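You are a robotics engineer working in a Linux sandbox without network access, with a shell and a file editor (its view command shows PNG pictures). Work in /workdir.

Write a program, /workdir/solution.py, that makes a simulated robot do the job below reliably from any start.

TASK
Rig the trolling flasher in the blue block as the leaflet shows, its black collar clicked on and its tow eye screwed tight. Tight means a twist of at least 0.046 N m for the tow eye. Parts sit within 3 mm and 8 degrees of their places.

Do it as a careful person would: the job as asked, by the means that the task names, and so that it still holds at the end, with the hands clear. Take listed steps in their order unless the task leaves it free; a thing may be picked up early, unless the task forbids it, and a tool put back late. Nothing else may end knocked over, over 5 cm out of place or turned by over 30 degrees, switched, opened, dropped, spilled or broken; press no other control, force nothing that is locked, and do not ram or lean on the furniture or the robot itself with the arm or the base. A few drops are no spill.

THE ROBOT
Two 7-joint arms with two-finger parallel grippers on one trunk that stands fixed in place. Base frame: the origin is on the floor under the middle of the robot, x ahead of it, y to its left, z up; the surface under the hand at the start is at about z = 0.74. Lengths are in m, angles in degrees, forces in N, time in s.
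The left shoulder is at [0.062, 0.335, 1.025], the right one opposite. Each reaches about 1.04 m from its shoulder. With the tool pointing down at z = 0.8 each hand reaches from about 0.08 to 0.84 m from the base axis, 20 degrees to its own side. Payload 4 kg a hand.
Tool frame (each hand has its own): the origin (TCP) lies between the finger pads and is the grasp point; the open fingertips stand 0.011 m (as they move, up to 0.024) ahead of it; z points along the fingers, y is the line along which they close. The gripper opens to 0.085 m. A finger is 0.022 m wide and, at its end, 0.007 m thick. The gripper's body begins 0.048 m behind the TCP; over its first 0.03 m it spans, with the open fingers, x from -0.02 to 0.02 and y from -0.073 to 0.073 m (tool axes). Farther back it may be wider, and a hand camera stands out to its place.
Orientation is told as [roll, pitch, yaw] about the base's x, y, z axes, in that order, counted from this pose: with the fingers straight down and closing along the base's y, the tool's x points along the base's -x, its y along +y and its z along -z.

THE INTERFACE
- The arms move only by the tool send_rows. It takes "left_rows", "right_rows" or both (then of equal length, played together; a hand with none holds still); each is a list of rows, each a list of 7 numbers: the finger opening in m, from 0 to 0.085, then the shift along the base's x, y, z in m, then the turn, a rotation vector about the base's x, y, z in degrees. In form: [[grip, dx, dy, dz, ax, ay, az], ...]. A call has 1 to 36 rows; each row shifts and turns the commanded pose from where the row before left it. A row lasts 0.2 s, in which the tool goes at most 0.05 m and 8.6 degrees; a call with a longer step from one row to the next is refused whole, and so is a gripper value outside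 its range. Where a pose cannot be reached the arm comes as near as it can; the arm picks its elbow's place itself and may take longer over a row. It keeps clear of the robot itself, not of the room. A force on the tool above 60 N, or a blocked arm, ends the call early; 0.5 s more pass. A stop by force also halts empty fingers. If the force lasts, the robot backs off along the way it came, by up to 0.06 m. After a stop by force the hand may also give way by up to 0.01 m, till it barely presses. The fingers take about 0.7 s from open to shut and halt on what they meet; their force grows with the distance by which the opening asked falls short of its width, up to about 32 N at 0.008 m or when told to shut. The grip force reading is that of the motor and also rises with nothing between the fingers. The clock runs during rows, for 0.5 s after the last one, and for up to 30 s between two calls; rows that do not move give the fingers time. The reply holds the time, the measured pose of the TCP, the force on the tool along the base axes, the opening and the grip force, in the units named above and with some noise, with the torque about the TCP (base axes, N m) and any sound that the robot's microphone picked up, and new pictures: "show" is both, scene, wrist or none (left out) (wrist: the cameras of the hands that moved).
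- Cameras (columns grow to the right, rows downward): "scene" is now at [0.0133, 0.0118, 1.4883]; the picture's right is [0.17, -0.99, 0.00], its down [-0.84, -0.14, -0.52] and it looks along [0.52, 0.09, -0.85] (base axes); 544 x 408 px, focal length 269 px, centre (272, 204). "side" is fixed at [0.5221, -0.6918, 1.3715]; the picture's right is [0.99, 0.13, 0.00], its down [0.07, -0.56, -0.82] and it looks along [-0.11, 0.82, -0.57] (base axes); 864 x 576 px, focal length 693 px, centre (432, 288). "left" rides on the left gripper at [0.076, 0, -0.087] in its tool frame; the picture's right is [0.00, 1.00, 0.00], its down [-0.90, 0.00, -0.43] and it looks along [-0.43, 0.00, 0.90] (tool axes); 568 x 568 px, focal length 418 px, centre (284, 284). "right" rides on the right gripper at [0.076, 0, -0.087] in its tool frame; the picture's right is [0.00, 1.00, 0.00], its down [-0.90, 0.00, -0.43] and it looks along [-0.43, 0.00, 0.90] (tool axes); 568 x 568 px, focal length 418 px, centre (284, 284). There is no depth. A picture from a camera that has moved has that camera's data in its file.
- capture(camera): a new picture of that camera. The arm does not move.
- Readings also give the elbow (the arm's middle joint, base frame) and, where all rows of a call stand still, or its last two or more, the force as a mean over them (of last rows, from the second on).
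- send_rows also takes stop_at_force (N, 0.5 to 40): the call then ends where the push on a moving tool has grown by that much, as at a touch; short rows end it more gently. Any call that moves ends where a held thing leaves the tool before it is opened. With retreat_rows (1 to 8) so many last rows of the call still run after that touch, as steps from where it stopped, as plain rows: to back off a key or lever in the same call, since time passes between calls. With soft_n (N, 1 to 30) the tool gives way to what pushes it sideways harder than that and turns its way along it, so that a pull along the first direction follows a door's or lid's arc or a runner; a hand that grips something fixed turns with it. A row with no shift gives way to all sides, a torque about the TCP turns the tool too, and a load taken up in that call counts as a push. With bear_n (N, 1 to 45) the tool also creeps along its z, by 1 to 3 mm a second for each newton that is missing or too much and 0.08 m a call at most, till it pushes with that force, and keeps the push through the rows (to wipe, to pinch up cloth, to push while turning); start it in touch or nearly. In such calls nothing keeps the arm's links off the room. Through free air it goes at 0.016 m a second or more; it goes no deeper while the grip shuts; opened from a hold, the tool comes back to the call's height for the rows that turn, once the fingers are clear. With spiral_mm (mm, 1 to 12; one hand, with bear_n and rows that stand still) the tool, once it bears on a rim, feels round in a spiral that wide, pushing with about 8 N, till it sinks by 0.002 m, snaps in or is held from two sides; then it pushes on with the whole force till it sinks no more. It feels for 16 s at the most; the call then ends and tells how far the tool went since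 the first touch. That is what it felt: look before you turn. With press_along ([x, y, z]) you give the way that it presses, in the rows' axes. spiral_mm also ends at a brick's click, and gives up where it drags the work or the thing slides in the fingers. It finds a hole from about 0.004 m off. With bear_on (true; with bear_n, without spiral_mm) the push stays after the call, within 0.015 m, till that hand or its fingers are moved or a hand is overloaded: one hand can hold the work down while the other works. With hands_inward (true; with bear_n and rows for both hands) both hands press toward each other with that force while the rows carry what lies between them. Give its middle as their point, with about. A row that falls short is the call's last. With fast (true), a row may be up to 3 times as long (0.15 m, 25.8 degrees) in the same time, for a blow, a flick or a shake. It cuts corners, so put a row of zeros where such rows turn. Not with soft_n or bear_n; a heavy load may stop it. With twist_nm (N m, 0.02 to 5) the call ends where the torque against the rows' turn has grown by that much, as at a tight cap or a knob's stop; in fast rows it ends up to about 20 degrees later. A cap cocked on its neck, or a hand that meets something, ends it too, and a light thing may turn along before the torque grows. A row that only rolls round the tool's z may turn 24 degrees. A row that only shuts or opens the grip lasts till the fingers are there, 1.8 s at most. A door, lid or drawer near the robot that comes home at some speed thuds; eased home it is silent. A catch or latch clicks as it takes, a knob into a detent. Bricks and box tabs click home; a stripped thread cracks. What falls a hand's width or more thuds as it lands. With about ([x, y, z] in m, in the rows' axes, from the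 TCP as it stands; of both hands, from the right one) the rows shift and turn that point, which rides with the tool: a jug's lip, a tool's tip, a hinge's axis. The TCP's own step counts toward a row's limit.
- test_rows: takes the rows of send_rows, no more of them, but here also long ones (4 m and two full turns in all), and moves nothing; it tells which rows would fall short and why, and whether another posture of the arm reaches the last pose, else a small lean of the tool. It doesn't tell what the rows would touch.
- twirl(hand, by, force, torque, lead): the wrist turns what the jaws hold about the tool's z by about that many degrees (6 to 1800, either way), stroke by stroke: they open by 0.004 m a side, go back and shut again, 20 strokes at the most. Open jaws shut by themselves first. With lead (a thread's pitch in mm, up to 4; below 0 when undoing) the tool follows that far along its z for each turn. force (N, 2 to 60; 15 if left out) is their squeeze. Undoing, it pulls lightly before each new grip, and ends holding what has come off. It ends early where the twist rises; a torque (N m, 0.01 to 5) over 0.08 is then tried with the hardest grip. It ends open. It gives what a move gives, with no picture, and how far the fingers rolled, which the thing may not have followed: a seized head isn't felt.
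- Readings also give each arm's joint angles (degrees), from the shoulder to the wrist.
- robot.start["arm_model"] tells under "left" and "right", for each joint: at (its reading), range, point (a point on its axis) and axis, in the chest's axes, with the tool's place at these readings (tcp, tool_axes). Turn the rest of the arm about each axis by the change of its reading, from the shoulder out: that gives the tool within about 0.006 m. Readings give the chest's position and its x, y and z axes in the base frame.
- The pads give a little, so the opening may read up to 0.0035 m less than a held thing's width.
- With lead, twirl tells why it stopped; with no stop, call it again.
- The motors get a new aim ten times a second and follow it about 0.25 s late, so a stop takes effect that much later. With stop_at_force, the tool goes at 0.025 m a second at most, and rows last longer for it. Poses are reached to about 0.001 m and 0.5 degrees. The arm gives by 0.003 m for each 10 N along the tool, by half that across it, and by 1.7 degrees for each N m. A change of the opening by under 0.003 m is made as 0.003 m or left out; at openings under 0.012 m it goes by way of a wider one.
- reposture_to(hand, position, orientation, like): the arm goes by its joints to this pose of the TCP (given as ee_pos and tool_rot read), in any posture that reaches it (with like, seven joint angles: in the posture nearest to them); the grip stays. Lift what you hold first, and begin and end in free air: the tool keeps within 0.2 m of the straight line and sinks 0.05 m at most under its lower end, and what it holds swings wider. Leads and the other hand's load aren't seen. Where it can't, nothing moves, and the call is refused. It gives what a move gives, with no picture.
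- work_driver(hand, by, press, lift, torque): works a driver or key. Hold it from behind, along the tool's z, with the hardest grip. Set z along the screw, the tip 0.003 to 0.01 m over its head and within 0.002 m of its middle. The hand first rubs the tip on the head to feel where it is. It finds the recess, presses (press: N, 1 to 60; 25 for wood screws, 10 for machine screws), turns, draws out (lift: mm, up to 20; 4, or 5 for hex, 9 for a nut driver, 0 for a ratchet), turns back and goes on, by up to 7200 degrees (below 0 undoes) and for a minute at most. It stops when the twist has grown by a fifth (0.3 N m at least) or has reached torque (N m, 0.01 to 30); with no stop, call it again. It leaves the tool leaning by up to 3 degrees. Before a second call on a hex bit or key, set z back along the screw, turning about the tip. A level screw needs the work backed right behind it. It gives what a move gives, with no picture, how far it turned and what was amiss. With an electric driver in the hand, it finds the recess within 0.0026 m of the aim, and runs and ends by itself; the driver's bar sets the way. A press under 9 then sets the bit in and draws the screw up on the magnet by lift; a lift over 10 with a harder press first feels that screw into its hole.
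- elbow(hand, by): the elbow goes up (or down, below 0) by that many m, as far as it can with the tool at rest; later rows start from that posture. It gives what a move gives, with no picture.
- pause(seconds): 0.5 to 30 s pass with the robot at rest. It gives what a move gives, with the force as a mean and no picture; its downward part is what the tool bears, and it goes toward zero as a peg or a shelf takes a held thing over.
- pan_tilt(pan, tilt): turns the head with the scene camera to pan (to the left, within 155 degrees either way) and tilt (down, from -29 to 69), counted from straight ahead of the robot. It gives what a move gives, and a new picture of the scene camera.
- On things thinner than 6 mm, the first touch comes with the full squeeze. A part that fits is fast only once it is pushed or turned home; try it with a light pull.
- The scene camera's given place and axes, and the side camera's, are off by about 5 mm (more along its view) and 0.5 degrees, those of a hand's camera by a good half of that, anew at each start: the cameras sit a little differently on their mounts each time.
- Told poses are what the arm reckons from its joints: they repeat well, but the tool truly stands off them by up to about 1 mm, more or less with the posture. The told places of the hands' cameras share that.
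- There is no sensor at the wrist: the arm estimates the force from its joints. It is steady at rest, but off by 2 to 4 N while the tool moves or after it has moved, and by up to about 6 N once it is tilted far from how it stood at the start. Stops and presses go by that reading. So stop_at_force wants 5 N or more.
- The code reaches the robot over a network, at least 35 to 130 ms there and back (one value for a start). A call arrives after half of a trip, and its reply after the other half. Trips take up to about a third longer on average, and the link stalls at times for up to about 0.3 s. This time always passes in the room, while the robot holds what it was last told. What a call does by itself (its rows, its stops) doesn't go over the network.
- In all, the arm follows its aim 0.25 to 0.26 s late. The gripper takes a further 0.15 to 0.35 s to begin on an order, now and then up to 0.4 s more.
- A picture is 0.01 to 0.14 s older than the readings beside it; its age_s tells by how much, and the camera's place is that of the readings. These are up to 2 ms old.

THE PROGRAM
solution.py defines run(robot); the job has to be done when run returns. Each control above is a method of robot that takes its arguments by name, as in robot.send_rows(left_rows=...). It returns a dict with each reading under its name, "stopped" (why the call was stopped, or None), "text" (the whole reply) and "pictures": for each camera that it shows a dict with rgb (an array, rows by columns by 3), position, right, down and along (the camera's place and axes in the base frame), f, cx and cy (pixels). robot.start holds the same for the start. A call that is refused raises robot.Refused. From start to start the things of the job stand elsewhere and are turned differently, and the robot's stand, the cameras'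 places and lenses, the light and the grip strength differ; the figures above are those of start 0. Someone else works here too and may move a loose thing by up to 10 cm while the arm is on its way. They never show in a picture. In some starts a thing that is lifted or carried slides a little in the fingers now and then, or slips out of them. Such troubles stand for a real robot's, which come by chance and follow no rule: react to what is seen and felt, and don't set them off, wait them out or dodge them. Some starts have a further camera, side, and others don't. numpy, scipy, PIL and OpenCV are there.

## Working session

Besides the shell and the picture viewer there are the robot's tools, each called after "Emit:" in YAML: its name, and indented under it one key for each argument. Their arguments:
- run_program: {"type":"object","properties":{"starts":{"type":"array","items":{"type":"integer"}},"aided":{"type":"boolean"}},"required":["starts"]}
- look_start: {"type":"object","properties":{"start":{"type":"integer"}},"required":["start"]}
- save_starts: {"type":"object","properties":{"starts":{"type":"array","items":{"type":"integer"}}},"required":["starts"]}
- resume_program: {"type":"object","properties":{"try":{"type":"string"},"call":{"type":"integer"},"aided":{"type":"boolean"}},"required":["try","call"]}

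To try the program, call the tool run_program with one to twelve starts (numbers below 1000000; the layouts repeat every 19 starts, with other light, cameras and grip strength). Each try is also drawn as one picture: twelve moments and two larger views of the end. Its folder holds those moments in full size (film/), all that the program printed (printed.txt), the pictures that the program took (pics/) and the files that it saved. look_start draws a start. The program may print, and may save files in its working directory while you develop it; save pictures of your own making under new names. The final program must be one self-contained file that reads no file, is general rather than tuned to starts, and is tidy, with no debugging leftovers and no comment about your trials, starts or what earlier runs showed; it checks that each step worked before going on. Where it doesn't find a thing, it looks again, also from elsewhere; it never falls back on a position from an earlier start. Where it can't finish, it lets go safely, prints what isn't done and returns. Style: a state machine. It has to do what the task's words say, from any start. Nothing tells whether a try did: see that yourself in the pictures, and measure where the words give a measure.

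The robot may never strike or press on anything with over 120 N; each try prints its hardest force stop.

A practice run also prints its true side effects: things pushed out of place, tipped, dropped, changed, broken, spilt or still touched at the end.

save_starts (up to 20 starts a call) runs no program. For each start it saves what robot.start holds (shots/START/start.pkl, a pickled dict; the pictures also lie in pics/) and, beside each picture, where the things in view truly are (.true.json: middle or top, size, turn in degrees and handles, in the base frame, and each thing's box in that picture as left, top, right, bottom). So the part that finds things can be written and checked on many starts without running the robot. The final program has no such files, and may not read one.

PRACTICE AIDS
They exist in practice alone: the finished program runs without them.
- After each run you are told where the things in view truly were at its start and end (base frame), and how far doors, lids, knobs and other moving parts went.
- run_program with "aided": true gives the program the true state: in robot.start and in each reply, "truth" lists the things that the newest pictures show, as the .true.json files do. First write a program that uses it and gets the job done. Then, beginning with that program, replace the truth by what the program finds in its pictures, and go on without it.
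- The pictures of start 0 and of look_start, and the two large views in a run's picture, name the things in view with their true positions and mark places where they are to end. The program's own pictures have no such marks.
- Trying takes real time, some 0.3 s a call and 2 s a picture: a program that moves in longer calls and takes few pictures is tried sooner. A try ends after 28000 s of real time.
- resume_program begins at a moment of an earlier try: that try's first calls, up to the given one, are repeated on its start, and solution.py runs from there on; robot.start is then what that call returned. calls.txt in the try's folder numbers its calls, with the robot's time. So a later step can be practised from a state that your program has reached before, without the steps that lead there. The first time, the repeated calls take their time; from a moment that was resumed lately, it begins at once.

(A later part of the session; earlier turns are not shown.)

Emit:
run_program:
  starts: [124,125,126,127,128,129,130,131,132,133,134,135]

```text
start 124: the program ran to its end; ended at 1763 s after 639 calls; force stops 0; side effects: none; picture: runs/030_start124/film.png
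truly, at the start (base frame, m): keel weight middle [0.38, 0.381, 0.766], turned -37.0 degrees; green rig bead middle [0.514, 0.17, 0.763], turned -171.0 degrees; star bush middle [0.552, 0.419, 0.767], turned 96.0 degrees; disc star middle [0.54, 0.35, 0.779], turned -90.0 degrees; red rig bead middle [0.42, 0.215, 0.763], turned -175.0 degrees; leaf carrier middle [0.598, 0.176, 0.775], turned -120.0 degrees; core tube middle [0.575, -0.065, 0.783], turned -90.0 degrees; rotor leaf middle [0.561, -0.125, 0.804], turned 0.0 degrees; rotor leaf middle [0.561, -0.17, 0.804], turned 0.0 degrees; rotor leaf middle [0.561, -0.215, 0.804], turned 0.0 degrees; rotor leaf middle [0.561, -0.26, 0.804], turned 0.0 degrees; leaf hood middle [0.481, -0.262, 0.767], turned 57.0 degrees; red rig bead middle [0.475, -0.142, 0.763], turned 171.0 degrees; nose cone middle [0.39, -0.16, 0.766], turned -90.0 degrees; green rig bead middle [0.371, 0.109, 0.763], turned 71.0 degrees; flasher shaft middle [0.45, 0.074, 0.772], turned 0.0 degrees
truly, at the end (base frame, m): keel weight middle [0.525, 0.06, 0.795], turned -36.0 degrees; green rig bead middle [0.545, 0.257, 0.763], turned -180.0 degrees; star bush middle [0.526, 0.06, 0.822], turned 76.0 degrees; disc star middle [0.525, 0.061, 0.821], turned -89.0 degrees; red rig bead middle [0.526, 0.06, 0.835], turned -135.0 degrees; leaf carrier middle [0.526, 0.06, 0.857], turned -61.0 degrees; core tube middle [0.526, 0.06, 0.9], turned -9.0 degrees; rotor leaf middle [0.601, 0.003, 0.759], turned -58.0 degrees; rotor leaf middle [0.506, 0.049, 0.884], turned -151.0 degrees; rotor leaf middle [0.536, 0.041, 0.884], turned -61.0 degrees; rotor leaf middle [0.545, 0.07, 0.884], turned 29.0 degrees; leaf hood middle [0.481, -0.262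, 0.767], turned 57.0 degrees; red rig bead middle [0.475, -0.142, 0.763], turned 171.0 degrees; nose cone middle [0.39, -0.16, 0.766], turned -90.0 degrees; green rig bead middle [0.525, 0.06, 0.808], turned 61.0 degrees; flasher shaft middle [0.526, 0.06, 0.873], turned -89.0 degrees
Step 3: the green bead is not where it was.
Step 11: the leaf slipped from the fingers.
Step 13: the leaf slipped from the fingers.
Step 13: there is no way to slide the leaf.
Step 13: the leaf does not come to lie as it should.
Step 13: there is no way to slide the leaf.
Step 13: there is no way to slide the leaf.
Step 13: there is no way to slide the leaf.
Step 13: there is no way to slide the leaf.
Not done: leaf, leaf hood, red bead, nose cone, green bead, tow eye, setting the star and the rotor square, standing the shaft plumb.

start 125: the program ran to its end; ended at 1639 s after 601 calls; force stops 0; side effects: none; picture: runs/030_start125/film.png
truly, at the start (base frame, m): keel weight middle [0.472, 0.139, 0.766], turned -98.0 degrees; green rig bead middle [0.435, 0.232, 0.763], turned -30.0 degrees; star bush middle [0.472, 0.072, 0.767], turned 102.0 degrees; disc star middle [0.54, 0.2, 0.779], turned -90.0 degrees; red rig bead middle [0.341, 0.012, 0.763], turned -132.0 degrees; leaf carrier middle [0.317, -0.078, 0.768], turned -48.0 degrees; core tube middle [0.575, -0.215, 0.783], turned -90.0 degrees; rotor leaf middle [0.561, -0.275, 0.804], turned 0.0 degrees; rotor leaf middle [0.561, -0.32, 0.804], turned 0.0 degrees; rotor leaf middle [0.561, -0.365, 0.804], turned 0.0 degrees; rotor leaf middle [0.561, -0.41, 0.804], turned 0.0 degrees; leaf hood middle [0.469, -0.372, 0.767], turned -37.0 degrees; red rig bead middle [0.539, -0.211, 0.763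], turned 55.0 degrees; nose cone middle [0.39, -0.31, 0.766], turned -90.0 degrees; green rig bead middle [0.455, -0.291, 0.763], turned -14.0 degrees; flasher shaft middle [0.45, -0.076, 0.772], turned 0.0 degrees
truly, at the end (base frame, m): keel weight middle [0.525, -0.09, 0.795], turned -111.0 degrees; green rig bead middle [0.526, -0.09, 0.969], turned -132.0 degrees; star bush middle [0.526, -0.09, 0.822], turned 60.0 degrees; disc star middle [0.526, -0.091, 0.821], turned -1.0 degrees; red rig bead middle [0.526, -0.09, 0.944], turned -174.0 degrees; leaf carrier middle [0.526, -0.09, 0.857], turned -2.0 degrees; core tube middle [0.526, -0.09, 0.9], turned -83.0 degrees; rotor leaf middle [0.504, -0.09, 0.884], turned 178.0 degrees; rotor leaf middle [0.526, -0.113, 0.884], turned -92.0 degrees; rotor leaf middle [0.548, -0.09, 0.884], turned -2.0 degrees; rotor leaf middle [0.528, -0.069, 0.884], turned 88.0 degrees; leaf hood middle [0.526, -0.09, 0.929], turned -30.0 degrees; red rig bead middle [0.526, -0.09, 0.835], turned -1.0 degrees; nose cone middle [0.526, -0.09, 0.956], turned -111.0 degrees; green rig bead middle [0.526, -0.09, 0.808], turned -120.0 degrees; flasher shaft middle [0.525, -0.09, 0.873], turned 89.0 degrees
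Step 3: the green bead is not between the fingers.
Step 17: the green bead slipped from the fingers.
The flasher is rigged.

start 126: the program ran to its end; ended at 1577 s after 536 calls; force stops 0; side effects: none; picture: runs/030_start126/film.png
truly, at the start (base frame, m): keel weight middle [0.566, 0.413, 0.766], turned 47.0 degrees; green rig bead middle [0.408, 0.301, 0.763], turned 24.0 degrees; star bush middle [0.306, 0.334, 0.767], turned -34.0 degrees; disc star middle [0.49, 0.35, 0.779], turned -90.0 degrees; red rig bead middle [0.511, 0.435, 0.763], turned -141.0 degrees; leaf carrier middle [0.331, 0.427, 0.775], turned 113.0 degrees; core tube middle [0.525, -0.065, 0.783], turned -90.0 degrees; rotor leaf middle [0.511, -0.125, 0.804], turned 0.0 degrees; rotor leaf middle [0.511, -0.17, 0.804], turned 0.0 degrees; rotor leaf middle [0.511, -0.215, 0.804], turned 0.0 degrees; rotor leaf middle [0.511, -0.26, 0.804], turned 0.0 degrees; leaf hood middle [0.424, -0.276, 0.767], turned 106.0 degrees; red rig bead middle [0.558, 0.057, 0.763], turned 2.0 degrees; nose cone middle [0.34, -0.16, 0.766], turned -90.0 degrees; green rig bead middle [0.407, -0.135, 0.763], turned -104.0 degrees; flasher shaft middle [0.4, 0.074, 0.772], turned 0.0 degrees
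truly, at the end (base frame, m): keel weight middle [0.475, 0.061, 0.795], turned 16.0 degrees; green rig bead middle [0.475, 0.06, 0.969], turned 23.0 degrees; star bush middle [0.475, 0.061, 0.822], turned -47.0 degrees; disc star middle [0.475, 0.061, 0.821], turned -92.0 degrees; red rig bead middle [0.475, 0.06, 0.944], turned -174.0 degrees; leaf carrier middle [0.475, 0.06, 0.857], turned 89.0 degrees; core tube middle [0.475, 0.06, 0.9], turned -10.0 degrees; rotor leaf middle [0.476, 0.083, 0.884], turned 89.0 degrees; rotor leaf middle [0.453, 0.061, 0.884], turned 179.0 degrees; rotor leaf middle [0.497, 0.061, 0.884], turned -1.0 degrees; rotor leaf middle [0.476, 0.039, 0.884], turned -91.0 degrees; leaf hood middle [0.475, 0.06, 0.929], turned 95.0 degrees; red rig bead middle [0.475, 0.06, 0.835], turned 44.0 degrees; nose cone middle [0.475, 0.06, 0.956], turned -82.0 degrees; green rig bead middle [0.475, 0.061, 0.808], turned -104.0 degrees; flasher shaft middle [0.475, 0.06, 0.873], turned -92.0 degrees
The flasher is rigged.

start 127: the program ran to its end; ended at 1641 s after 568 calls; force stops 0; side effects: none; picture: runs/030_start127/film.png
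truly, at the start (base frame, m): keel weight middle [0.241, -0.06, 0.766], turned 90.0 degrees; green rig bead middle [0.354, 0.208, 0.763], turned -58.0 degrees; star bush middle [0.317, 0.305, 0.767], turned -23.0 degrees; disc star middle [0.44, 0.25, 0.779], turned -90.0 degrees; red rig bead middle [0.279, 0.257, 0.763], turned -71.0 degrees; leaf carrier middle [0.424, 0.107, 0.775], turned -170.0 degrees; core tube middle [0.475, -0.165, 0.783], turned -90.0 degrees; rotor leaf middle [0.461, -0.225, 0.804], turned 0.0 degrees; rotor leaf middle [0.461, -0.27, 0.804], turned 0.0 degrees; rotor leaf middle [0.461, -0.315, 0.804], turned 0.0 degrees; rotor leaf middle [0.461, -0.36, 0.804], turned 0.0 degrees; leaf hood middle [0.378, -0.38, 0.767], turned 101.0 degrees; red rig bead middle [0.522, -0.12, 0.763], turned -64.0 degrees; nose cone middle [0.29, -0.26, 0.765], turned -90.0 degrees; green rig bead middle [0.503, -0.076, 0.763], turned 164.0 degrees; flasher shaft middle [0.35, -0.026, 0.772], turned 0.0 degrees
truly, at the end (base frame, m): keel weight middle [0.425, -0.04, 0.795], turned 41.0 degrees; green rig bead middle [0.423, -0.04, 0.969], turned -50.0 degrees; star bush middle [0.425, -0.04, 0.822], turned -23.0 degrees; disc star middle [0.425, -0.04, 0.821], turned -92.0 degrees; red rig bead middle [0.424, -0.04, 0.944], turned -81.0 degrees; leaf carrier middle [0.425, -0.04, 0.857], turned -89.0 degrees; core tube middle [0.424, -0.04, 0.9], turned -179.0 degrees; rotor leaf middle [0.402, -0.04, 0.884], turned -179.0 degrees; rotor leaf middle [0.424, -0.061, 0.884], turned -89.0 degrees; rotor leaf middle [0.446, -0.041, 0.884], turned 1.0 degrees; rotor leaf middle [0.423, -0.017, 0.884], turned 91.0 degrees; leaf hood middle [0.424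, -0.04, 0.929], turned 114.0 degrees; red rig bead middle [0.425, -0.04, 0.835], turned -80.0 degrees; nose cone middle [0.423, -0.04, 0.956], turned -111.0 degrees; green rig bead middle [0.425, -0.04, 0.808], turned -175.0 degrees; flasher shaft middle [0.424, -0.04, 0.873], turned 90.0 degrees
Step 6: the collar is not where it was.
The flasher is rigged.

start 128: the program ran to its end; ended at 1785 s after 538 calls; force stops 0; side effects: none; picture: runs/030_start128/film.png
truly, at the start (base frame, m): keel weight middle [0.253, -0.231, 0.766], turned 121.0 degrees; green rig bead middle [0.383, -0.007, 0.763], turned 78.0 degrees; star bush middle [0.317, 0.333, 0.75], turned -68.0 degrees; disc star middle [0.44, 0.2, 0.779], turned -90.0 degrees; red rig bead middle [0.371, 0.218, 0.763], turned 6.0 degrees; leaf carrier middle [0.488, 0.071, 0.775], turned 38.0 degrees; core tube middle [0.475, -0.215, 0.783], turned -90.0 degrees; rotor leaf middle [0.461, -0.275, 0.804], turned 0.0 degrees; rotor leaf middle [0.461, -0.32, 0.804], turned 0.0 degrees; rotor leaf middle [0.461, -0.365, 0.804], turned 0.0 degrees; rotor leaf middle [0.461, -0.41, 0.804], turned 0.0 degrees; leaf hood middle [0.251, -0.392, 0.767], turned -112.0 degrees; red rig bead middle [0.499, -0.024, 0.763], turned 148.0 degrees; nose cone middle [0.29, -0.31, 0.765], turned -90.0 degrees; green rig bead middle [0.288, -0.031, 0.763], turned 137.0 degrees; flasher shaft middle [0.35, -0.076, 0.772], turned 0.0 degrees
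truly, at the end (base frame, m): keel weight middle [0.424, -0.09, 0.795], turned 132.0 degrees; green rig bead middle [0.424, -0.09, 0.808], turned 80.0 degrees; star bush middle [0.425, -0.09, 0.822], turned -154.0 degrees; disc star middle [0.422, -0.087, 0.828], turned -106.0 degrees; red rig bead middle [0.371, 0.218, 0.763], turned 6.0 degrees; leaf carrier middle [0.488, 0.071, 0.775], turned 38.0 degrees; core tube middle [0.475, -0.215, 0.783], turned -90.0 degrees; rotor leaf middle [0.461, -0.275, 0.804], turned 0.0 degrees; rotor leaf middle [0.461, -0.32, 0.804], turned 0.0 degrees; rotor leaf middle [0.461, -0.365, 0.804], turned 0.0 degrees; rotor leaf middle [0.461, -0.41, 0.804], turned 0.0 degrees; leaf hood middle [0.251, -0.392, 0.767], turned -112.0 degrees; red rig bead middle [0.302, -0.195, 0.763], turned 131.0 degrees; nose cone middle [0.29, -0.31, 0.766], turned -90.0 degrees; green rig bead middle [0.288, -0.031, 0.763], turned 137.0 degrees; flasher shaft middle [0.424, -0.09, 0.873], turned 90.0 degrees
Step 4: the star bush slipped from the fingers.
Step 5: the disc star does not go down to its place.
Step 5: the disc star is not where it was.
Step 5: the disc star is not where it was.
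Step 5: the disc star is not where it was.
Step 5: the disc star is not where it was.
Step 5: the disc star is not where it was.
Step 5: the disc star is not where it was.
Not done: disc star, collar, red bead, leaf carrier, core tube, leaf, leaf, leaf, leaf, leaf hood, red bead, nose cone, green bead, tow eye, setting the star and the rotor square, standing the shaft plumb.

start 129: the program ran to its end; ended at 1543 s after 576 calls; force stops 0; side effects: none; picture: runs/030_start129/film.png
truly, at the start (base frame, m): keel weight middle [0.416, 0.287, 0.766], turned -103.0 degrees; green rig bead middle [0.39, 0.156, 0.763], turned 115.0 degrees; star bush middle [0.49, 0.182, 0.767], turned 59.0 degrees; disc star middle [0.59, 0.2, 0.779], turned -90.0 degrees; red rig bead middle [0.499, 0.073, 0.763], turned 25.0 degrees; leaf carrier middle [0.591, 0.023, 0.775], turned -177.0 degrees; core tube middle [0.625, -0.215, 0.783], turned -90.0 degrees; rotor leaf middle [0.611, -0.275, 0.804], turned 0.0 degrees; rotor leaf middle [0.611, -0.32, 0.804], turned 0.0 degrees; rotor leaf middle [0.611, -0.365, 0.804], turned 0.0 degrees; rotor leaf middle [0.611, -0.41, 0.804], turned 0.0 degrees; leaf hood middle [0.405, -0.151, 0.767], turned 51.0 degrees; red rig bead middle [0.513, -0.311, 0.763], turned 116.0 degrees; nose cone middle [0.44, -0.31, 0.766], turned -90.0 degrees; green rig bead middle [0.663, -0.173, 0.763], turned -137.0 degrees; flasher shaft middle [0.5, -0.076, 0.772], turned 0.0 degrees
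truly, at the end (base frame, m): keel weight middle [0.576, -0.09, 0.795], turned -133.0 degrees; green rig bead middle [0.39, 0.156, 0.763], turned 115.0 degrees; star bush middle [0.576, -0.09, 0.822], turned 50.0 degrees; disc star middle [0.576, -0.09, 0.821], turned -90.0 degrees; red rig bead middle [0.577, -0.09, 0.835], turned 23.0 degrees; leaf carrier middle [0.577, -0.09, 0.857], turned 152.0 degrees; core tube middle [0.578, -0.09, 0.9], turned -128.0 degrees; rotor leaf middle [0.617, -0.172, 0.759], turned -7.0 degrees; rotor leaf middle [0.559, -0.08, 0.884], turned 151.0 degrees; rotor leaf middle [0.589, -0.07, 0.884], turned 62.0 degrees; rotor leaf middle [0.568, -0.109, 0.884], turned -118.0 degrees; leaf hood middle [0.405, -0.151, 0.767], turned 51.0 degrees; red rig bead middle [0.513, -0.311, 0.763], turned 116.0 degrees; nose cone middle [0.44, -0.31, 0.766], turned -90.0 degrees; green rig bead middle [0.576, -0.09, 0.808], turned -170.0 degrees; flasher shaft middle [0.577, -0.09, 0.873], turned 90.0 degrees
Step 12: the leaf slipped from the fingers.
Step 13: the leaf slipped from the fingers.
Step 13: there is no way to slide the leaf.
Step 13: there is no way to slide the leaf.
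Step 13: there is no way to slide the leaf.
Step 13: there is no way to slide the leaf.
Step 13: there is no way to slide the leaf.
Step 13: there is no way to slide the leaf.
Not done: leaf, leaf hood, red bead, nose cone, green bead, tow eye, setting the star and the rotor square, standing the shaft plumb.

start 130: the program ran to its end; ended at 1642 s after 567 calls; force stops 0; side effects: none; picture: runs/030_start130/film.png
truly, at the start (base frame, m): keel weight middle [0.249, -0.055, 0.766], turned -79.0 degrees; green rig bead middle [0.228, 0.305, 0.745], turned 165.0 degrees; star bush middle [0.319, 0.203, 0.767], turned 94.0 degrees; disc star middle [0.44, 0.25, 0.779], turned -90.0 degrees; red rig bead middle [0.336, 0.32, 0.763], turned -47.0 degrees; leaf carrier middle [0.455, 0.115, 0.775], turned -90.0 degrees; core tube middle [0.475, -0.165, 0.783], turned -90.0 degrees; rotor leaf middle [0.461, -0.225, 0.804], turned 0.0 degrees; rotor leaf middle [0.461, -0.27, 0.804], turned 0.0 degrees; rotor leaf middle [0.461, -0.315, 0.804], turned 0.0 degrees; rotor leaf middle [0.461, -0.36, 0.804], turned 0.0 degrees; leaf hood middle [0.229, -0.181, 0.765], turned -178.0 degrees; red rig bead middle [0.296, -0.04, 0.763], turned 15.0 degrees; nose cone middle [0.29, -0.26, 0.765], turned -90.0 degrees; green rig bead middle [0.417, -0.267, 0.763], turned -54.0 degrees; flasher shaft middle [0.35, -0.026, 0.772], turned 0.0 degrees
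truly, at the end (base frame, m): keel weight middle [0.425, -0.04, 0.795], turned -109.0 degrees; green rig bead middle [0.423, -0.04, 0.969], turned -161.0 degrees; star bush middle [0.425, -0.04, 0.822], turned 93.0 degrees; disc star middle [0.425, -0.04, 0.821], turned -87.0 degrees; red rig bead middle [0.424, -0.04, 0.944], turned 0.0 degrees; leaf carrier middle [0.425, -0.04, 0.857], turned 1.0 degrees; core tube middle [0.424, -0.04, 0.9], turned -173.0 degrees; rotor leaf middle [0.402, -0.04, 0.884], turned -179.0 degrees; rotor leaf middle [0.424, -0.062, 0.884], turned -89.0 degrees; rotor leaf middle [0.446, -0.04, 0.884], turned 1.0 degrees; rotor leaf middle [0.423, -0.018, 0.884], turned 91.0 degrees; leaf hood middle [0.424, -0.04, 0.929], turned -149.0 degrees; red rig bead middle [0.425, -0.04, 0.835], turned 173.0 degrees; nose cone middle [0.423, -0.04, 0.956], turned -81.0 degrees; green rig bead middle [0.424, -0.04, 0.808], turned -115.0 degrees; flasher shaft middle [0.424, -0.04, 0.873], turned 90.0 degrees
The flasher is rigged.

start 131: the program ran to its end; ended at 1471 s after 509 calls; force stops 0; side effects: none; picture: runs/030_start131/film.png
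truly, at the start (base frame, m): keel weight middle [0.291, 0.105, 0.766], turned 102.0 degrees; green rig bead middle [0.31, 0.16, 0.763], turned -54.0 degrees; star bush middle [0.29, 0.016, 0.767], turned 121.0 degrees; disc star middle [0.49, 0.3, 0.779], turned -90.0 degrees; red rig bead middle [0.399, 0.346, 0.763], turned 119.0 degrees; leaf carrier middle [0.289, 0.23, 0.775], turned 89.0 degrees; core tube middle [0.525, -0.115, 0.783], turned -90.0 degrees; rotor leaf middle [0.511, -0.175, 0.804], turned 0.0 degrees; rotor leaf middle [0.511, -0.22, 0.804], turned 0.0 degrees; rotor leaf middle [0.511, -0.265, 0.804], turned 0.0 degrees; rotor leaf middle [0.511, -0.31, 0.804], turned 0.0 degrees; leaf hood middle [0.336, -0.326, 0.767], turned -80.0 degrees; red rig bead middle [0.557, -0.221, 0.763], turned 8.0 degrees; nose cone middle [0.34, -0.21, 0.765], turned -90.0 degrees; green rig bead middle [0.562, 0.005, 0.763], turned -148.0 degrees; flasher shaft middle [0.4, 0.024, 0.772], turned 0.0 degrees
truly, at the end (base frame, m): keel weight middle [0.475, 0.01, 0.795], turned 138.0 degrees; green rig bead middle [0.474, 0.01, 0.969], turned -84.0 degrees; star bush middle [0.475, 0.011, 0.822], turned 82.0 degrees; disc star middle [0.475, 0.011, 0.821], turned -91.0 degrees; red rig bead middle [0.474, 0.01, 0.944], turned -33.0 degrees; leaf carrier middle [0.474, 0.01, 0.857], turned 92.0 degrees; core tube middle [0.474, 0.01, 0.9], turned -88.0 degrees; rotor leaf middle [0.474, 0.033, 0.884], turned 92.0 degrees; rotor leaf middle [0.452, 0.011, 0.884], turned -178.0 degrees; rotor leaf middle [0.475, -0.011, 0.884], turned -88.0 degrees; rotor leaf middle [0.496, 0.011, 0.884], turned 2.0 degrees; leaf hood middle [0.474, 0.01, 0.929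], turned -68.0 degrees; red rig bead middle [0.474, 0.01, 0.835], turned -46.0 degrees; nose cone middle [0.474, 0.01, 0.956], turned -79.0 degrees; green rig bead middle [0.475, 0.01, 0.808], turned -170.0 degrees; flasher shaft middle [0.474, 0.01, 0.873], turned -90.0 degrees
The flasher is rigged.

start 132: the program ran to its end; ended at 1513 s after 514 calls; force stops 0; side effects: none; picture: runs/030_start132/film.png
truly, at the start (base frame, m): keel weight middle [0.317, 0.431, 0.766], turned -28.0 degrees; green rig bead middle [0.294, 0.319, 0.763], turned 123.0 degrees; star bush middle [0.348, 0.219, 0.767], turned 19.0 degrees; disc star middle [0.49, 0.35, 0.779], turned -90.0 degrees; red rig bead middle [0.388, 0.353, 0.763], turned -158.0 degrees; leaf carrier middle [0.542, 0.227, 0.775], turned -117.0 degrees; core tube middle [0.525, -0.065, 0.783], turned -90.0 degrees; rotor leaf middle [0.511, -0.125, 0.804], turned 0.0 degrees; rotor leaf middle [0.511, -0.17, 0.804], turned 0.0 degrees; rotor leaf middle [0.511, -0.215, 0.804], turned 0.0 degrees; rotor leaf middle [0.511, -0.26, 0.804], turned 0.0 degrees; leaf hood middle [0.312, -0.271, 0.767], turned 89.0 degrees; red rig bead middle [0.412, -0.063, 0.763], turned -78.0 degrees; nose cone middle [0.34, -0.16, 0.766], turned -90.0 degrees; green rig bead middle [0.471, -0.092, 0.763], turned -45.0 degrees; flasher shaft middle [0.4, 0.074, 0.772], turned 0.0 degrees
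truly, at the end (base frame, m): keel weight middle [0.475, 0.06, 0.795], turned -138.0 degrees; green rig bead middle [0.474, 0.06, 0.969], turned 111.0 degrees; star bush middle [0.475, 0.06, 0.822], turned 9.0 degrees; disc star middle [0.475, 0.06, 0.821], turned -89.0 degrees; red rig bead middle [0.475, 0.059, 0.944], turned -158.0 degrees; leaf carrier middle [0.475, 0.06, 0.857], turned -89.0 degrees; core tube middle [0.475, 0.06, 0.9], turned -118.0 degrees; rotor leaf middle [0.473, 0.081, 0.884], turned 91.0 degrees; rotor leaf middle [0.474, 0.037, 0.884], turned -89.0 degrees; rotor leaf middle [0.452, 0.059, 0.884], turned -179.0 degrees; rotor leaf middle [0.496, 0.06, 0.884], turned 1.0 degrees; leaf hood middle [0.475, 0.06, 0.929], turned 97.0 degrees; red rig bead middle [0.475, 0.06, 0.835], turned -141.0 degrees; nose cone middle [0.474, 0.06, 0.956], turned -82.0 degrees; green rig bead middle [0.475, 0.06, 0.808], turned -113.0 degrees; flasher shaft middle [0.475, 0.06, 0.873], turned -92.0 degrees
The flasher is rigged.

start 133: the program ran to its end; ended at 1726 s after 615 calls; force stops 0; side effects: none; picture: runs/030_start133/film.png
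truly, at the start (base frame, m): keel weight middle [0.462, 0.298, 0.766], turned -41.0 degrees; green rig bead middle [0.574, 0.446, 0.746], turned -15.0 degrees; star bush middle [0.433, 0.359, 0.767], turned -77.0 degrees; disc star middle [0.54, 0.35, 0.779], turned -90.0 degrees; red rig bead middle [0.397, 0.446, 0.746], turned -178.0 degrees; leaf carrier middle [0.536, 0.213, 0.775], turned -64.0 degrees; core tube middle [0.575, -0.065, 0.783], turned -90.0 degrees; rotor leaf middle [0.561, -0.125, 0.804], turned 0.0 degrees; rotor leaf middle [0.561, -0.17, 0.804], turned 0.0 degrees; rotor leaf middle [0.561, -0.215, 0.804], turned 0.0 degrees; rotor leaf middle [0.561, -0.26, 0.804], turned 0.0 degrees; leaf hood middle [0.34, 0.059, 0.767], turned -125.0 degrees; red rig bead middle [0.416, -0.028, 0.763], turned 78.0 degrees; nose cone middle [0.39, -0.16, 0.766], turned -90.0 degrees; green rig bead middle [0.619, -0.07, 0.763], turned 88.0 degrees; flasher shaft middle [0.45, 0.074, 0.772], turned 0.0 degrees
truly, at the end (base frame, m): keel weight middle [0.525, 0.061, 0.795], turned -84.0 degrees; star bush middle [0.525, 0.061, 0.822], turned -65.0 degrees; disc star middle [0.525, 0.061, 0.821], turned -87.0 degrees; leaf carrier middle [0.524, 0.06, 0.857], turned 179.0 degrees; core tube middle [0.524, 0.06, 0.9], turned 178.0 degrees; rotor leaf middle [0.545, 0.06, 0.884], turned -1.0 degrees; rotor leaf middle [0.523, 0.038, 0.884], turned -91.0 degrees; rotor leaf middle [0.523, 0.082, 0.884], turned 89.0 degrees; rotor leaf middle [0.501, 0.062, 0.884], turned 179.0 degrees; leaf hood middle [0.524, 0.06, 0.929], turned -156.0 degrees; red rig bead middle [0.525, 0.061, 0.835], turned 73.0 degrees; nose cone middle [0.524, 0.06, 0.956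], turned -66.0 degrees; green rig bead middle [0.525, 0.061, 0.808], turned 115.0 degrees; flasher shaft middle [0.524, 0.06, 0.873], turned -90.0 degrees; star collar middle [0.525, 0.061, 0.826], turned -100.0 degrees; tow eye middle [0.523, 0.06, 0.989], turned 133.0 degrees
Step 16: the nose cone is not between the fingers.
The flasher is rigged.

start 134: the program ran to its end; ended at 1840 s after 639 calls; force stops 0; side effects: none; picture: runs/030_start134/film.png
truly, at the start (base frame, m): keel weight middle [0.464, 0.27, 0.766], turned 75.0 degrees; green rig bead middle [0.55, 0.4, 0.745], turned 19.0 degrees; star bush middle [0.391, 0.238, 0.767], turned 97.0 degrees; disc star middle [0.54, 0.3, 0.779], turned -90.0 degrees; red rig bead middle [0.358, 0.023, 0.763], turned 0.0 degrees; leaf carrier middle [0.563, 0.12, 0.775], turned -177.0 degrees; core tube middle [0.575, -0.115, 0.783], turned -90.0 degrees; rotor leaf middle [0.561, -0.175, 0.804], turned 0.0 degrees; rotor leaf middle [0.561, -0.22, 0.804], turned 0.0 degrees; rotor leaf middle [0.561, -0.265, 0.804], turned 0.0 degrees; rotor leaf middle [0.561, -0.31, 0.804], turned 0.0 degrees; leaf hood middle [0.423, -0.33, 0.767], turned -134.0 degrees; red rig bead middle [0.648, -0.238, 0.745], turned -165.0 degrees; nose cone middle [0.39, -0.21, 0.766], turned -90.0 degrees; green rig bead middle [0.406, -0.022, 0.763], turned -86.0 degrees; flasher shaft middle [0.45, 0.024, 0.772], turned 0.0 degrees
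truly, at the end (base frame, m): keel weight middle [0.526, 0.01, 0.795], turned 73.0 degrees; green rig bead middle [0.527, 0.01, 0.969], turned 53.0 degrees; star bush middle [0.526, 0.011, 0.822], turned 73.0 degrees; disc star middle [0.526, 0.011, 0.821], turned -2.0 degrees; red rig bead middle [0.526, 0.011, 0.835], turned 28.0 degrees; leaf carrier middle [0.526, 0.01, 0.857], turned 179.0 degrees; core tube middle [0.526, 0.01, 0.9], turned -8.0 degrees; rotor leaf middle [0.527, 0.033, 0.884], turned 89.0 degrees; rotor leaf middle [0.548, 0.011, 0.884], turned -1.0 degrees; rotor leaf middle [0.504, 0.012, 0.884], turned 179.0 degrees; rotor leaf middle [0.526, -0.011, 0.884], turned -91.0 degrees; leaf hood middle [0.526, 0.01, 0.929], turned -130.0 degrees; red rig bead middle [0.527, 0.01, 0.944], turned -130.0 degrees; nose cone middle [0.527, 0.01, 0.956], turned -76.0 degrees; green rig bead middle [0.526, 0.01, 0.808], turned -82.0 degrees; flasher shaft middle [0.526, 0.01, 0.873], turned -90.0 degrees
Step 9: the core tube slipped from the fingers.
Step 10: the leaf slipped from the fingers.
The flasher is rigged.

start 135: the program ran to its end; ended at 1262 s after 446 calls; force stops 0; side effects: none; picture: runs/030_start135/film.png
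truly, at the start (base frame, m): keel weight middle [0.449, 0.114, 0.766], turned 41.0 degrees; green rig bead middle [0.531, 0.05, 0.763], turned -44.0 degrees; star bush middle [0.337, -0.052, 0.767], turned -133.0 degrees; disc star middle [0.54, 0.25, 0.779], turned -90.0 degrees; red rig bead middle [0.322, 0.111, 0.745], turned -58.0 degrees; leaf carrier middle [0.395, 0.32, 0.775], turned -103.0 degrees; core tube middle [0.575, -0.165, 0.783], turned -90.0 degrees; rotor leaf middle [0.561, -0.225, 0.804], turned 0.0 degrees; rotor leaf middle [0.561, -0.27, 0.804], turned 0.0 degrees; rotor leaf middle [0.561, -0.315, 0.804], turned 0.0 degrees; rotor leaf middle [0.561, -0.36, 0.804], turned 0.0 degrees; leaf hood middle [0.376, -0.328, 0.767], turned 177.0 degrees; red rig bead middle [0.418, -0.03, 0.763], turned -165.0 degrees; nose cone middle [0.39, -0.26, 0.766], turned -90.0 degrees; green rig bead middle [0.406, -0.135, 0.763], turned 108.0 degrees; flasher shaft middle [0.45, -0.026, 0.772], turned 0.0 degrees
truly, at the end (base frame, m): keel weight middle [0.525, -0.04, 0.795], turned 41.0 degrees; green rig bead middle [0.525, -0.04, 0.808], turned -46.0 degrees; star bush middle [0.525, -0.04, 0.822], turned -104.0 degrees; disc star middle [0.604, 0.085, 0.759], turned -93.0 degrees; red rig bead middle [0.322, 0.111, 0.745], turned -58.0 degrees; leaf carrier middle [0.395, 0.32, 0.775], turned -103.0 degrees; core tube middle [0.575, -0.165, 0.783], turned -90.0 degrees; rotor leaf middle [0.561, -0.225, 0.804], turned 0.0 degrees; rotor leaf middle [0.561, -0.27, 0.804], turned 0.0 degrees; rotor leaf middle [0.561, -0.315, 0.804], turned 0.0 degrees; rotor leaf middle [0.561, -0.36, 0.804], turned 0.0 degrees; leaf hood middle [0.376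, -0.328, 0.767], turned 177.0 degrees; red rig bead middle [0.418, -0.03, 0.763], turned -165.0 degrees; nose cone middle [0.39, -0.26, 0.766], turned -90.0 degrees; green rig bead middle [0.406, -0.135, 0.763], turned 108.0 degrees; flasher shaft middle [0.525, -0.04, 0.873], turned 90.0 degrees
Step 5: the disc star slipped from the fingers.
Step 5: the disc star does not come to lie as it should.
Step 5: there is no way to slide the disc star.
Step 5: there is no way to slide the disc star.
Step 5: there is no way to slide the disc star.
Step 5: the disc star does not come to lie as it should.
Step 5: there is no way to slide the disc star.
Not done: disc star, collar, red bead, leaf carrier, core tube, leaf, leaf, leaf, leaf, leaf hood, red bead, nose cone, green bead, tow eye, setting the star and the rotor square, standing the shaft plumb.
```

```bash
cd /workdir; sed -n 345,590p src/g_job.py
```

```text
        if self.part.kind.perch:
            return
        views, prior = [view.in_hand() for view in views], arm.held
        arm.held, share = fit(shape, prior, views, [0.001, 0.0003, 0.001], [1, 3, 1], reaches=(5, 3, 2, 2), pivot=spot)
        across = np.cross([0, 1, 0], unit(prior(spot) - arm.mount.p))
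        slid = best_move(shape, prior, views, np.array([[*across * 0.005, 0, 0, 0], [0, 0, 0, 0, 0.35, 0]]), spot)
        slid, slid_share = fit(shape, slid, views, [0.002, 0.0003, 0.002], [1, 5, 1], reaches=(5, 3, 2, 2), pivot=spot)
        note("slid", Thing(self.part.kind, slid), prior, slid_share, [])
        if slid_share > share + 0.08:
            arm.held = slid
        note("held", Thing(self.part.kind, arm.held), prior, share, views)

    def check_rim_hold(self, view):
        """Measures how a leaf sits when held by its rim: it can slide along itself and swing about the pads."""
        arm, views = self.arm, [view.in_hand(self.arm.held)]
        rough = best_move(LEAF, Pose(), views, np.array([[0, 0, 0.008, 0, 0, 0], [0, 0, 0, 0.3, 0, 0]]))
        arm.held = arm.held @ fit(LEAF, rough, views, [0.0003, 0.0003, 0.002], [4, 1, 1])[0]
        note("held", Thing(self.part.kind, arm.held), None, 0, [view.in_hand()])

    def let_go(self, pose):
        """Opens the fingers on the part where it now stands."""
        arm = self.arm
        arm.load, arm.lost, self.part.pose, self.part.measured = None, None, pose, False
        arm.set_grip(spread_for(arm.width), rest=3)

    def free_spots(self, least=0.02):
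        """Bare places on the board, with the gap that the part would leave there to the nearest thing."""
        grid = np.mgrid[-1:1.01:0.1, -1:1.01:0.05].reshape(2, -1).T * (self.bench.half - 0.035)
        spots, cloud = self.bench.board(np.c_[grid, np.zeros(len(grid))]), self.bench.cloud(self.part)
        gaps = cKDTree(cloud[:, :2]).query(spots[:, :2])[0] - self.part.shape.radius
        return [(spot, gap) for spot, gap in zip(spots, gaps) if gap > least and self.from_block(spot) > 1.4 * CRAMPED]

    def set_down(self):
        """Puts a part on a bare spot: upright if the hand can turn it so, else on its side. A leaf is laid flat."""
        arm, part = self.arm, self.part
        boxes, cloud = hand_boxes(spread_for(arm.width)), self.bench.cloud(part)
        _, over_origin, stands = landing(part.kind, arm.held, arm.width)
        options = []
        for spot, gap in self.free_spots():
            for az in azimuth(spot - arm.chain.shoulder) + np.array([0, 50, -50, 90, -90]):
                pose = Pose(at_height(spot, BOARD_Z), spin(az)) @ over_origin
                cost = self.effort(arm, pose) + max(0, 0.06 - gap) / 0.008 + abs(spot[1] - self.bench.board.p[1]) / 0.15
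                options.append((cost + max(0, 0.06 - self.bench.inset(spot)) / 0.02, pose))
        for _, pose in sorted(options, key=lambda option: option[0])[:600]:
            if min(self.bench.room(pose.shifted(UP * z), boxes, cloud) for z in (0, 0.03, 0.06)) > 0.012:
                if self.reaches(arm, pose.shifted(UP * 0.08), pose) and self.go(arm, pose.shifted(UP * 0.03), [pose]):
                    break
        else:
            raise Trouble("there is no room to set the %s down" % part.kind.name)
        arm.move(pose.shifted(UP * 0.008), step=0.01)
        self.lower(0.009, step=0.001, force=6)
        log(arm, "set down", pose)
        landed = arm.pose @ arm.held
        axes = swing(landed.axis, UP) @ landed.R if stands else landed.R
        self.let_go(part.shape.resting(axes, landed(part.shape.middle), BOARD_Z))
        part.fallen = True
        if part.shape is LEAF and arm.width < 0.01:
            arm.slide(0.012 * arm.aim.R[:, 1], step=0.003)
        arm.slide(UP * (part.shape.height + 0.02), step=0.012)
        return self.approach if self.is_due(part) else self.next_part

    def ways_back(self, arm, held, width):
        """The places on the free stands to which the arm can bring a part that it holds so, the easiest first.

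        There are none for a fallen leaf that is held by its faces: it was too steep to tell which way round it is.
        """
        shape, boxes, cloud, options = self.part.shape, hand_boxes(spread_for(width)), self.bench.cloud(self.part), []
        stands = [] if self.part.flat and width < 0.01 else self.free_stands(shape)
        for stand, angle in itertools.product(stands, range(0, 360, 30 if shape is STAR else 180)):
            place = stand.pose @ Pose(R=spin(angle))
            goal = place @ held.inverse()
            gap = self.bench.headroom(goal, boxes)
            gap = min([gap] + [self.bench.room(goal.shifted(UP * z), boxes, cloud)
                               for z in (0, 0.025, 0.05) if gap > 0])
            if gap > 3 * MM:
                options.append((self.strain(arm, goal) + max(0, 0.015 - gap) / 0.003, place, goal))
        for _, place, goal in sorted(options, key=lambda option: option[0]):
            if self.reaches(arm, goal.shifted(UP * 0.08), goal):
                yield place

    def put_back(self):
        """Puts a leaf, the star or the shaft on its stand, from where it can be taken with the right grip."""
        arm, part = self.arm, self.part
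        for place in self.ways_back(arm, arm.held, arm.width):
            goal = place @ arm.held.inverse()
            if self.go(arm, goal.shifted(UP * 0.04), [goal]):
                break
        else:
            return self.set_down
        if not self.grasp.final:
            self.check_rim_hold(arm.look())
        if part.shape is not LEAF:
            arm.settle(place.shifted(UP * 0.014) @ arm.held.inverse(), arm.held.p, rise=6 * MM)
            self.lower(0.015, step=0.0012, force=6)
            log(arm, "back")
        elif not self.sink_leaf(place):
            raise Trouble("the leaf does not go into the rack")
        self.let_go(place)
        part.fallen = part.shape is not LEAF
        arm.slide(UP * 0.03 - (0.03 * arm.aim.axis if part.shape is LEAF else 0), step=0.008)
        return self.approach

    def lower(self, distance, down=-UP, step=0.0015, force=7):
        """Lowers the held part till it meets something, and tells where its foot is then."""
        self.arm.slide(down * distance, step=step, stop_at_force=force)
        return self.arm.pose(self.arm.held.p)

    def count_in(self):
        """Takes the part as done."""
        self.bench.forget(self.part)
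        self.rig.append(self.part)
        self.troubles, self.handlings, self.misleading, self.useless = 0, 0, [], []
        return self.next_part

    # ------------------------------------------------------------ a part that lies flat or is hemmed in

    def edge_places(self):
        """Turns and shifts after which a flat part leans off the board, a leaf with its foot down; the nearest first.

        The board's near edge is left out, as the table ends close behind it.
        """
        part, bench, options = self.part, self.bench, []
        for point in bench.rim[3::7]:
            out = bench.outward(point)
            angle = wrap(out - azimuth(-part.pose.axis)) if part.shape is LEAF else wrap(out - part.pose.yaw, 90)
            shift = (point + OVERHANG * heading(out) - part.middle) * [1, 1, 0]
            if norm(shift) < 0.006:
                self.useless.append(point)
            if abs(wrap(out - bench.board.yaw)) < 135 and bench.inset(point - 0.05 * heading(out)) > 0.049:
                options.append((norm(shift) / 0.05 + abs(angle) / 30, point, (angle, shift)))
        for _, point, goal in sorted(options, key=lambda option: option[0]):
            slid = slide_path(part.middle, goal, goal)[-1] @ part.pose
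            there = Thing(part.kind, bench.settled(part.shape, slid), True)
            if self.untried(point) and cKDTree(bench.cloud(part)).query(there.cloud)[0].min() > 0.012:
                if any(self.leads_on(*best) for best in itertools.islice(self.grasps(there), 1)):
                    yield goal

    def untried(self, place):
        return all(norm(place - each) > 0.035 for each in self.useless)

    def slides(self):
        """Turns and shifts that bring the part on, the best first.

        A flat one goes over the edge once it lies square before it, and else to a bare spot on the way there;
        it turns only while it travels. Failing that, a part goes away from what hems it in.
        """
        part, cloud, rim = self.part, self.bench.cloud(self.part), self.part.cloud
        low = part.middle[2] + 2.5 * MM if part.flat else rim[:, 2].min() - 3 * MM
        plan, beside = Plan(part.shape, part.pose), cloud[(cloud[:, 2] > low) & (cloud[:, 2] < rim[:, 2].max() + 0.012)]

        def gaps(start, end):
            return np.array([plan.outside(move.local(beside)).min(initial=0.03)
                             for move in slide_path(part.middle, start, end, 0.008)])

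        def free(start, end):
            gap = gaps(start, end)
            return np.all(gap > np.minimum(gap[0] - 2 * MM + 0.2 * MM * np.arange(len(gap)), 4 * MM))

        here, options = (0, np.zeros(3)), []
        spots = [spot for spot, _ in self.free_spots(-0.02)[::2] if self.untried(spot)]
        for goal in itertools.islice(self.edge_places(), 8 * (part.flat and np.ptp(rim[:, 2]) < 0.03)):
            if abs(goal[0]) < 18 and norm(goal[1]) < 0.12 and free(here, goal):
                yield goal
            for spot, share in itertools.product(spots, (1, 0)):
                shift = (spot - part.middle) * [1, 1, 0]
                angle = share * np.clip(goal[0], -norm(shift) / MM, norm(shift) / MM)
                cost = norm(shift) / 0.1 + max(0, norm(goal[1] - shift) - 0.07) / 0.03 + abs(goal[0] - angle) / 15
                options.append((cost, (angle, shift), goal))
        vias = (via for _, via, goal in sorted(options, key=lambda option: option[0])
                if free(here, via) and free(via, goal))
        yield from itertools.islice(vias, 100)
        for nudge in sorted([(0, shift) for shift in circle(36) * 0.05], key=lambda nudge: -gaps(here, nudge).mean()):
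            if self.bench.inset(part.middle + nudge[1]) > 0.025 and self.untried(part.middle + nudge[1]):
                if gaps(here, nudge).min() > gaps(here, here)[0] - 3 * MM or free(here, nudge):
                    yield nudge

    def fingertips_on(self, moves, opening):
        """Arms and paths of the hand with which the fingertips can lead the part through moves, the best first.

        One fingertip at least stays over the board.
        """
        part, options = self.part, []
        top = at_height(part.middle, part.cloud[norm((part.cloud - part.middle)[:, :2]) < opening / 2 + 0.008, 2].max())
        cloud, boxes = self.bench.cloud(part), hand_boxes(opening)
        cloud = cloud[cloud[:, 2] > top[2] + 2.5 * MM * part.flat]
        sides = part.pose.yaw + np.arange(0, 360, 15)
        if part.shape is LEAF:
            sides = azimuth(part.pose.axis) + np.array([90, -90])
        for az, tilt in itertools.product(sides, (0, 12, -12, 25, -25, 38, -38, 50, 62)):
            start = pinching(top, hand(az, tilt), np.array([-np.sign(tilt) * PAD_HALF, 0, fingertip(opening)]))
            path, tips = [move @ start for move in moves], top + np.outer([1, -1], heading(az + 90) * opening / 2)
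            if min(self.bench.inset(move(tips)).max() for move in moves) > 0.003:
                if all(self.bench.room(pose, boxes, cloud) > 2 * MM for pose in [start.shifted(UP * 0.03), *path]):
                    options += [(self.effort(arm, start) + self.strain(arm, path[-1]) + abs(tilt) / 10, arm, path)
                                for arm in self.arms]
        return [option[1:] for option in sorted(options, key=lambda option: option[0])]

    def slide_part(self):
        """Slides a part that cannot be taken where it is; failing that, takes its neighbour away."""
        part = self.part
        if self.bench.inset(part.middle) > 0.03:
            self.useless.append(part.middle)
        openings = (0.048, 0.004) if part.flat else (0.004,)
        for slide, opening in ((slide, opening) for slide in self.slides() for opening in openings):
            moves = slide_path(part.middle, (0, np.zeros(3)), slide)
            for arm, path in self.fingertips_on(moves, opening):
                if self.reaches(arm, path[0].shifted(UP * 0.06), *path):
                    arm.set_grip(opening, rest=3)
                    if self.go(arm, path[0].shifted(UP * 0.03), path):
                        self.arm = arm
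                        self.lead(path)
                        part.pose, part.measured = self.bench.settled(part.shape, moves[-1] @ part.pose), False
                        return self.approach
        near = [thing for thing in self.bench.loose
                if thing is not part and not thing.kind.perch and norm(thing.middle - part.middle) < 0.17]
        if not near:
            raise Trouble("there is no way to slide the %s" % part.kind.name)
        self.part, self.useless = min(near, key=lambda thing: norm(thing.middle - part.middle)), []
        return self.approach

    def lead(self, path):
        """Sets the fingertips down at the start of a path and leads them along it under a light push."""
        arm = self.arm
        arm.settle(path[0].shifted(UP * 0.008))
        arm.slide(-UP * 0.022, step=0.0012, stop_at_force=6)
        log(arm, "touch", path[0])
        arm.press(8, -UP)
        for first in range(1, len(path), 7):
            poses = [Pose(at_height(pose.p, arm.aim.p[2]), pose.R) for pose in path[first:first + 7]]
            arm.press(8, -UP, *poses, rest=0, turn_step=1.5)
            log(arm, "led", poses[-1])
        arm.slide(UP * 0.012, step=0.0015)
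        arm.slide(UP * 0.02, step=0.005)

    # ------------------------------------------------------------ the shaft

    def ways_to_block(self, arm, held):
        """For either way round of the tab, the tool's poses: two to look from, at the slot, in it, and drawn back."""
        goals = [self.block.pose @ Pose(UP * BLOCK.height, spin(angle)) @ held.inverse() for angle in (0, 180)]
        for goal in sorted(goals, key=lambda pose: self.strain(arm, pose)):
            looks = [goal.shifted(UP * 0.025 + way * goal.R[:, 1]) for way in (0.045, -0.045)]
            yield *looks, goal, goal.shifted(-UP * TAB_DEPTH), goal.shifted(self.way_out(goal) + UP * 0.007)

    def stand_shaft(self):
        """Puts the shaft's tab into the block's slot."""
        arm, block = self.arm, self.block
```

```bash
cd /workdir && cat src/f_grasp.py
```

```text
# ---------------------------------------------------------------- ways to take a part

TILTS = np.arange(-38, 63, 4.0)  # at which the hand can work close over the board
# Holds that serve only to move a part: the hand's tilt, and how many mm off the middle of the pads the part sits.
ODD_HOLDS = ((0, 0), (0, 7), (0, -7), (0, 8.5), (0, -8.5), (25, -6), (25, -9), (38, -9), (-25, 9), (-36, 8))


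def spread_for(width):
    """The opening with which the fingers go round a part."""
    return min(OPEN, width + 0.012)


def landing(kind, held, width):
    """How best to let a held part go over a level floor: its cost, the tool's pose and whether the part will stand."""
    leans = np.array([lean(hand(0, tilt) @ held.axis) for tilt in TILTS])
    stands = leans.min() < kind.rock
    misses = leans if stands else abs(leans - kind.lying)
    corners, options = box_corners(hand_boxes(spread_for(width))), []
    for tilt, miss in zip(TILTS, misses):
        if miss < (kind.rock if stands else misses.min() + 10):
            pose = kind.shape.resting(hand(0, tilt) @ held.R, np.zeros(3), 0.0) @ held.inverse()
            drop = max(0.0, -pose(corners)[:, 2].min())
            cost = drop / MM + 4 * (miss / max(kind.rock, 5)) ** 2
            options.append((cost, pose.shifted(UP * (drop + 0.3 * MM)), stands))
    return min(options, key=lambda option: option[0])


class Grasp:
    """A way to take a thing: the hand's axes and a spot in the thing's frame, and the point between the pads for it.

    With a final one the thing can go straight to its place; else it is set down first.
    """

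    def __init__(self, pose, axes, spot, pinch, width, cost=0.0, final=True):
        self.pose, self.spot, self.width, self.cost, self.final = pose, spot, width, cost, final
        self.tool, self.pinch, self.opening = pinching(spot, axes, pinch), pinch, spread_for(width)

    @property
    def way_off(self):
        """The direction from which the fingers come, and in which they lift the thing."""
        closing = self.pose.R @ self.tool.R[:, 1]
        return self.pose.axis if lean(self.pose.axis) < 42 else unit(UP - closing * closing[2])


def grasps_of(part, floor):
    if part.shape is SHAFT:
        return shaft_grasps(part)
    if part.shape is LEAF and part.fallen:
        return leaf_grasps(part)
    return standing_grasps(part) if part.stands else lying_grasps(part, floor)


def shaft_grasps(part):
    """Ways to take the lying shaft: near its tab and deep in the fingers, as far as what is under it allows."""
    kind, down = part.kind, azimuth(-part.pose.R[2])
    holds, dips = kind.hold + np.array([0, -10, 15, 35, 60, 90]) * MM, np.array([11, 7, 5, 3.8, 2.8]) * MM
    for axes, bother in ((hand(down, kind.tilt), 0), (hand(down + 180, -40), 8)):
        tilt = hand_angles(part.pose.R @ axes)[1]
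        for hold, dip in itertools.product(holds, dips):
            cost = bother + (kind.dip - dip) / MM + abs(hold - kind.hold) / 0.008
            yield Grasp(part.pose, axes, UP * hold, pinch_point(kind.width, dip, tilt), kind.width, cost)


def standing_grasps(part):
    """Ways to take a part that stands. A carrier that leans swings in the grip, so it has to be stood up first."""
    kind, spot = part.kind, UP * part.kind.hold
    steady = part.shape is not CARRIER or lean(part.pose.axis) < 10
    for angle in kind.spins:
        pinch = pinch_point(kind.width, kind.dip, kind.tilt)
        yield Grasp(part.pose, hand(angle, kind.tilt), spot, pinch, kind.width, 0, steady)
        for tilt, x in ODD_HOLDS if not kind.perch else ():
            pinch = pinch_point(kind.width, kind.dip, tilt, x * MM)
            yield Grasp(part.pose, hand(angle, tilt), spot, pinch, kind.width, 14 + abs(x) / 7, False)


def leaf_grasps(part):
    """Ways to take a fallen leaf: by its faces if it is steep, else across its widest part, if there is air below."""
    by_faces = [(z, 0, cover, 1.2) for z in (70, 55, 40, 25, 10) for cover in (8, 3)]
    by_rim = [(40, x, cover, 31) for x in (0, 4, -4, 7.5, -7.5) for cover in (9, 6.5, 4.5)]
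    for angle, tilt in itertools.product((0, 90, 180, 270), range(-180, 180, 8)):
        axes = hand(angle, tilt)
        _, closing, fingers = part.pose.R[2] @ axes
        if abs(closing) >= 0.72 or fingers >= -0.5:
            continue
        for z, x, cover, width in np.array(by_rim if angle % 180 else by_faces) * MM:
            cost = 10 + 8 * (1 + fingers) + (9 * MM - cover + abs(x) / 3) / MM + max(0, abs(tilt) - 66) / 20
            grasp = Grasp(part.pose, axes, UP * z, np.array([x, 0, fingertip(width) - cover]), width, cost, False)
            if grasp.tool.local(LEAF.corners)[:, 2].min() > fingertip(width) - 0.05:
                yield grasp


def lying_grasps(part, floor):
    """Ways to take a part that has fallen over: across its axis, by its ends or, if nothing else fits, askew."""
    kind = part.kind
    for pose in part.ends():
        toward = azimuth(pose.axis)
        ways = [(az, UP * kind.hold, kind.width)
                for az in toward + np.arange(0, 360, 180 if lean(pose.axis) < 160 else 30)]
        if kind.reversible:
            ways.append((toward + 90, kind.shape.middle, kind.shape.height))
        for az, spot, width in ways:
            dip = min(pose(spot)[2] - floor - 0.7 * MM, 10 * MM)
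            for tilt in (58, 52, 40, 28, 16, 8, 0, -8, -16, -24, -31, -38):
                for x in (-7, -3.5, 0, 3.5, 7) + (-8.5, 8.5) * (tilt == 0):
                    pinch = pinch_point(width, dip, tilt, x * MM)
                    cover = fingertip(width) - pinch[2]
                    if cover < 2.5 * MM:
                        continue
                    cost = max(0, 4 * MM - cover) / MM + abs(x) / 14
                    grasp = Grasp(pose, pose.R.T @ hand(az, tilt), spot, pinch, width, cost)
                    held = grasp.tool.inverse()
                    on_shaft = upright_tilt(held.axis)
                    threads = kind.shape in (BEAD, KEEL, TUBE, CONE) and (50 < on_shaft < 67 or -39 < on_shaft < -30)
                    if threads and abs(held.axis[1]) < 0.1:
                        tips = np.array([[side, 0, fingertip(width)] for side in (-PAD_HALF, PAD_HALF)])
                        hang = -grasp.tool(tips)[:, 2].min()
                        grasp.cost += 2 * (on_shaft < 0) + max(0, hang) / 0.004
                    else:
                        cost, _, stands = landing(kind, held, width)
                        grasp.cost, grasp.final = grasp.cost + cost + (6 if stands else 20), False
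                    yield grasp
    for az, (tilt, x) in itertools.product(range(0, 360, 15), ODD_HOLDS + ((52, -7),)):
        across = (part.cloud - part.middle) @ heading(az + 90)
        spot = part.middle + heading(az + 90) * (across.max() + across.min()) / 2
        pinch = pinch_point(np.ptp(across), spot[2] - floor - 0.7 * MM, tilt, x * MM)
        yield Grasp(part.pose, part.pose.R.T @ hand(az, tilt), part.pose.local(spot), pinch, np.ptp(across), 45, False)
```

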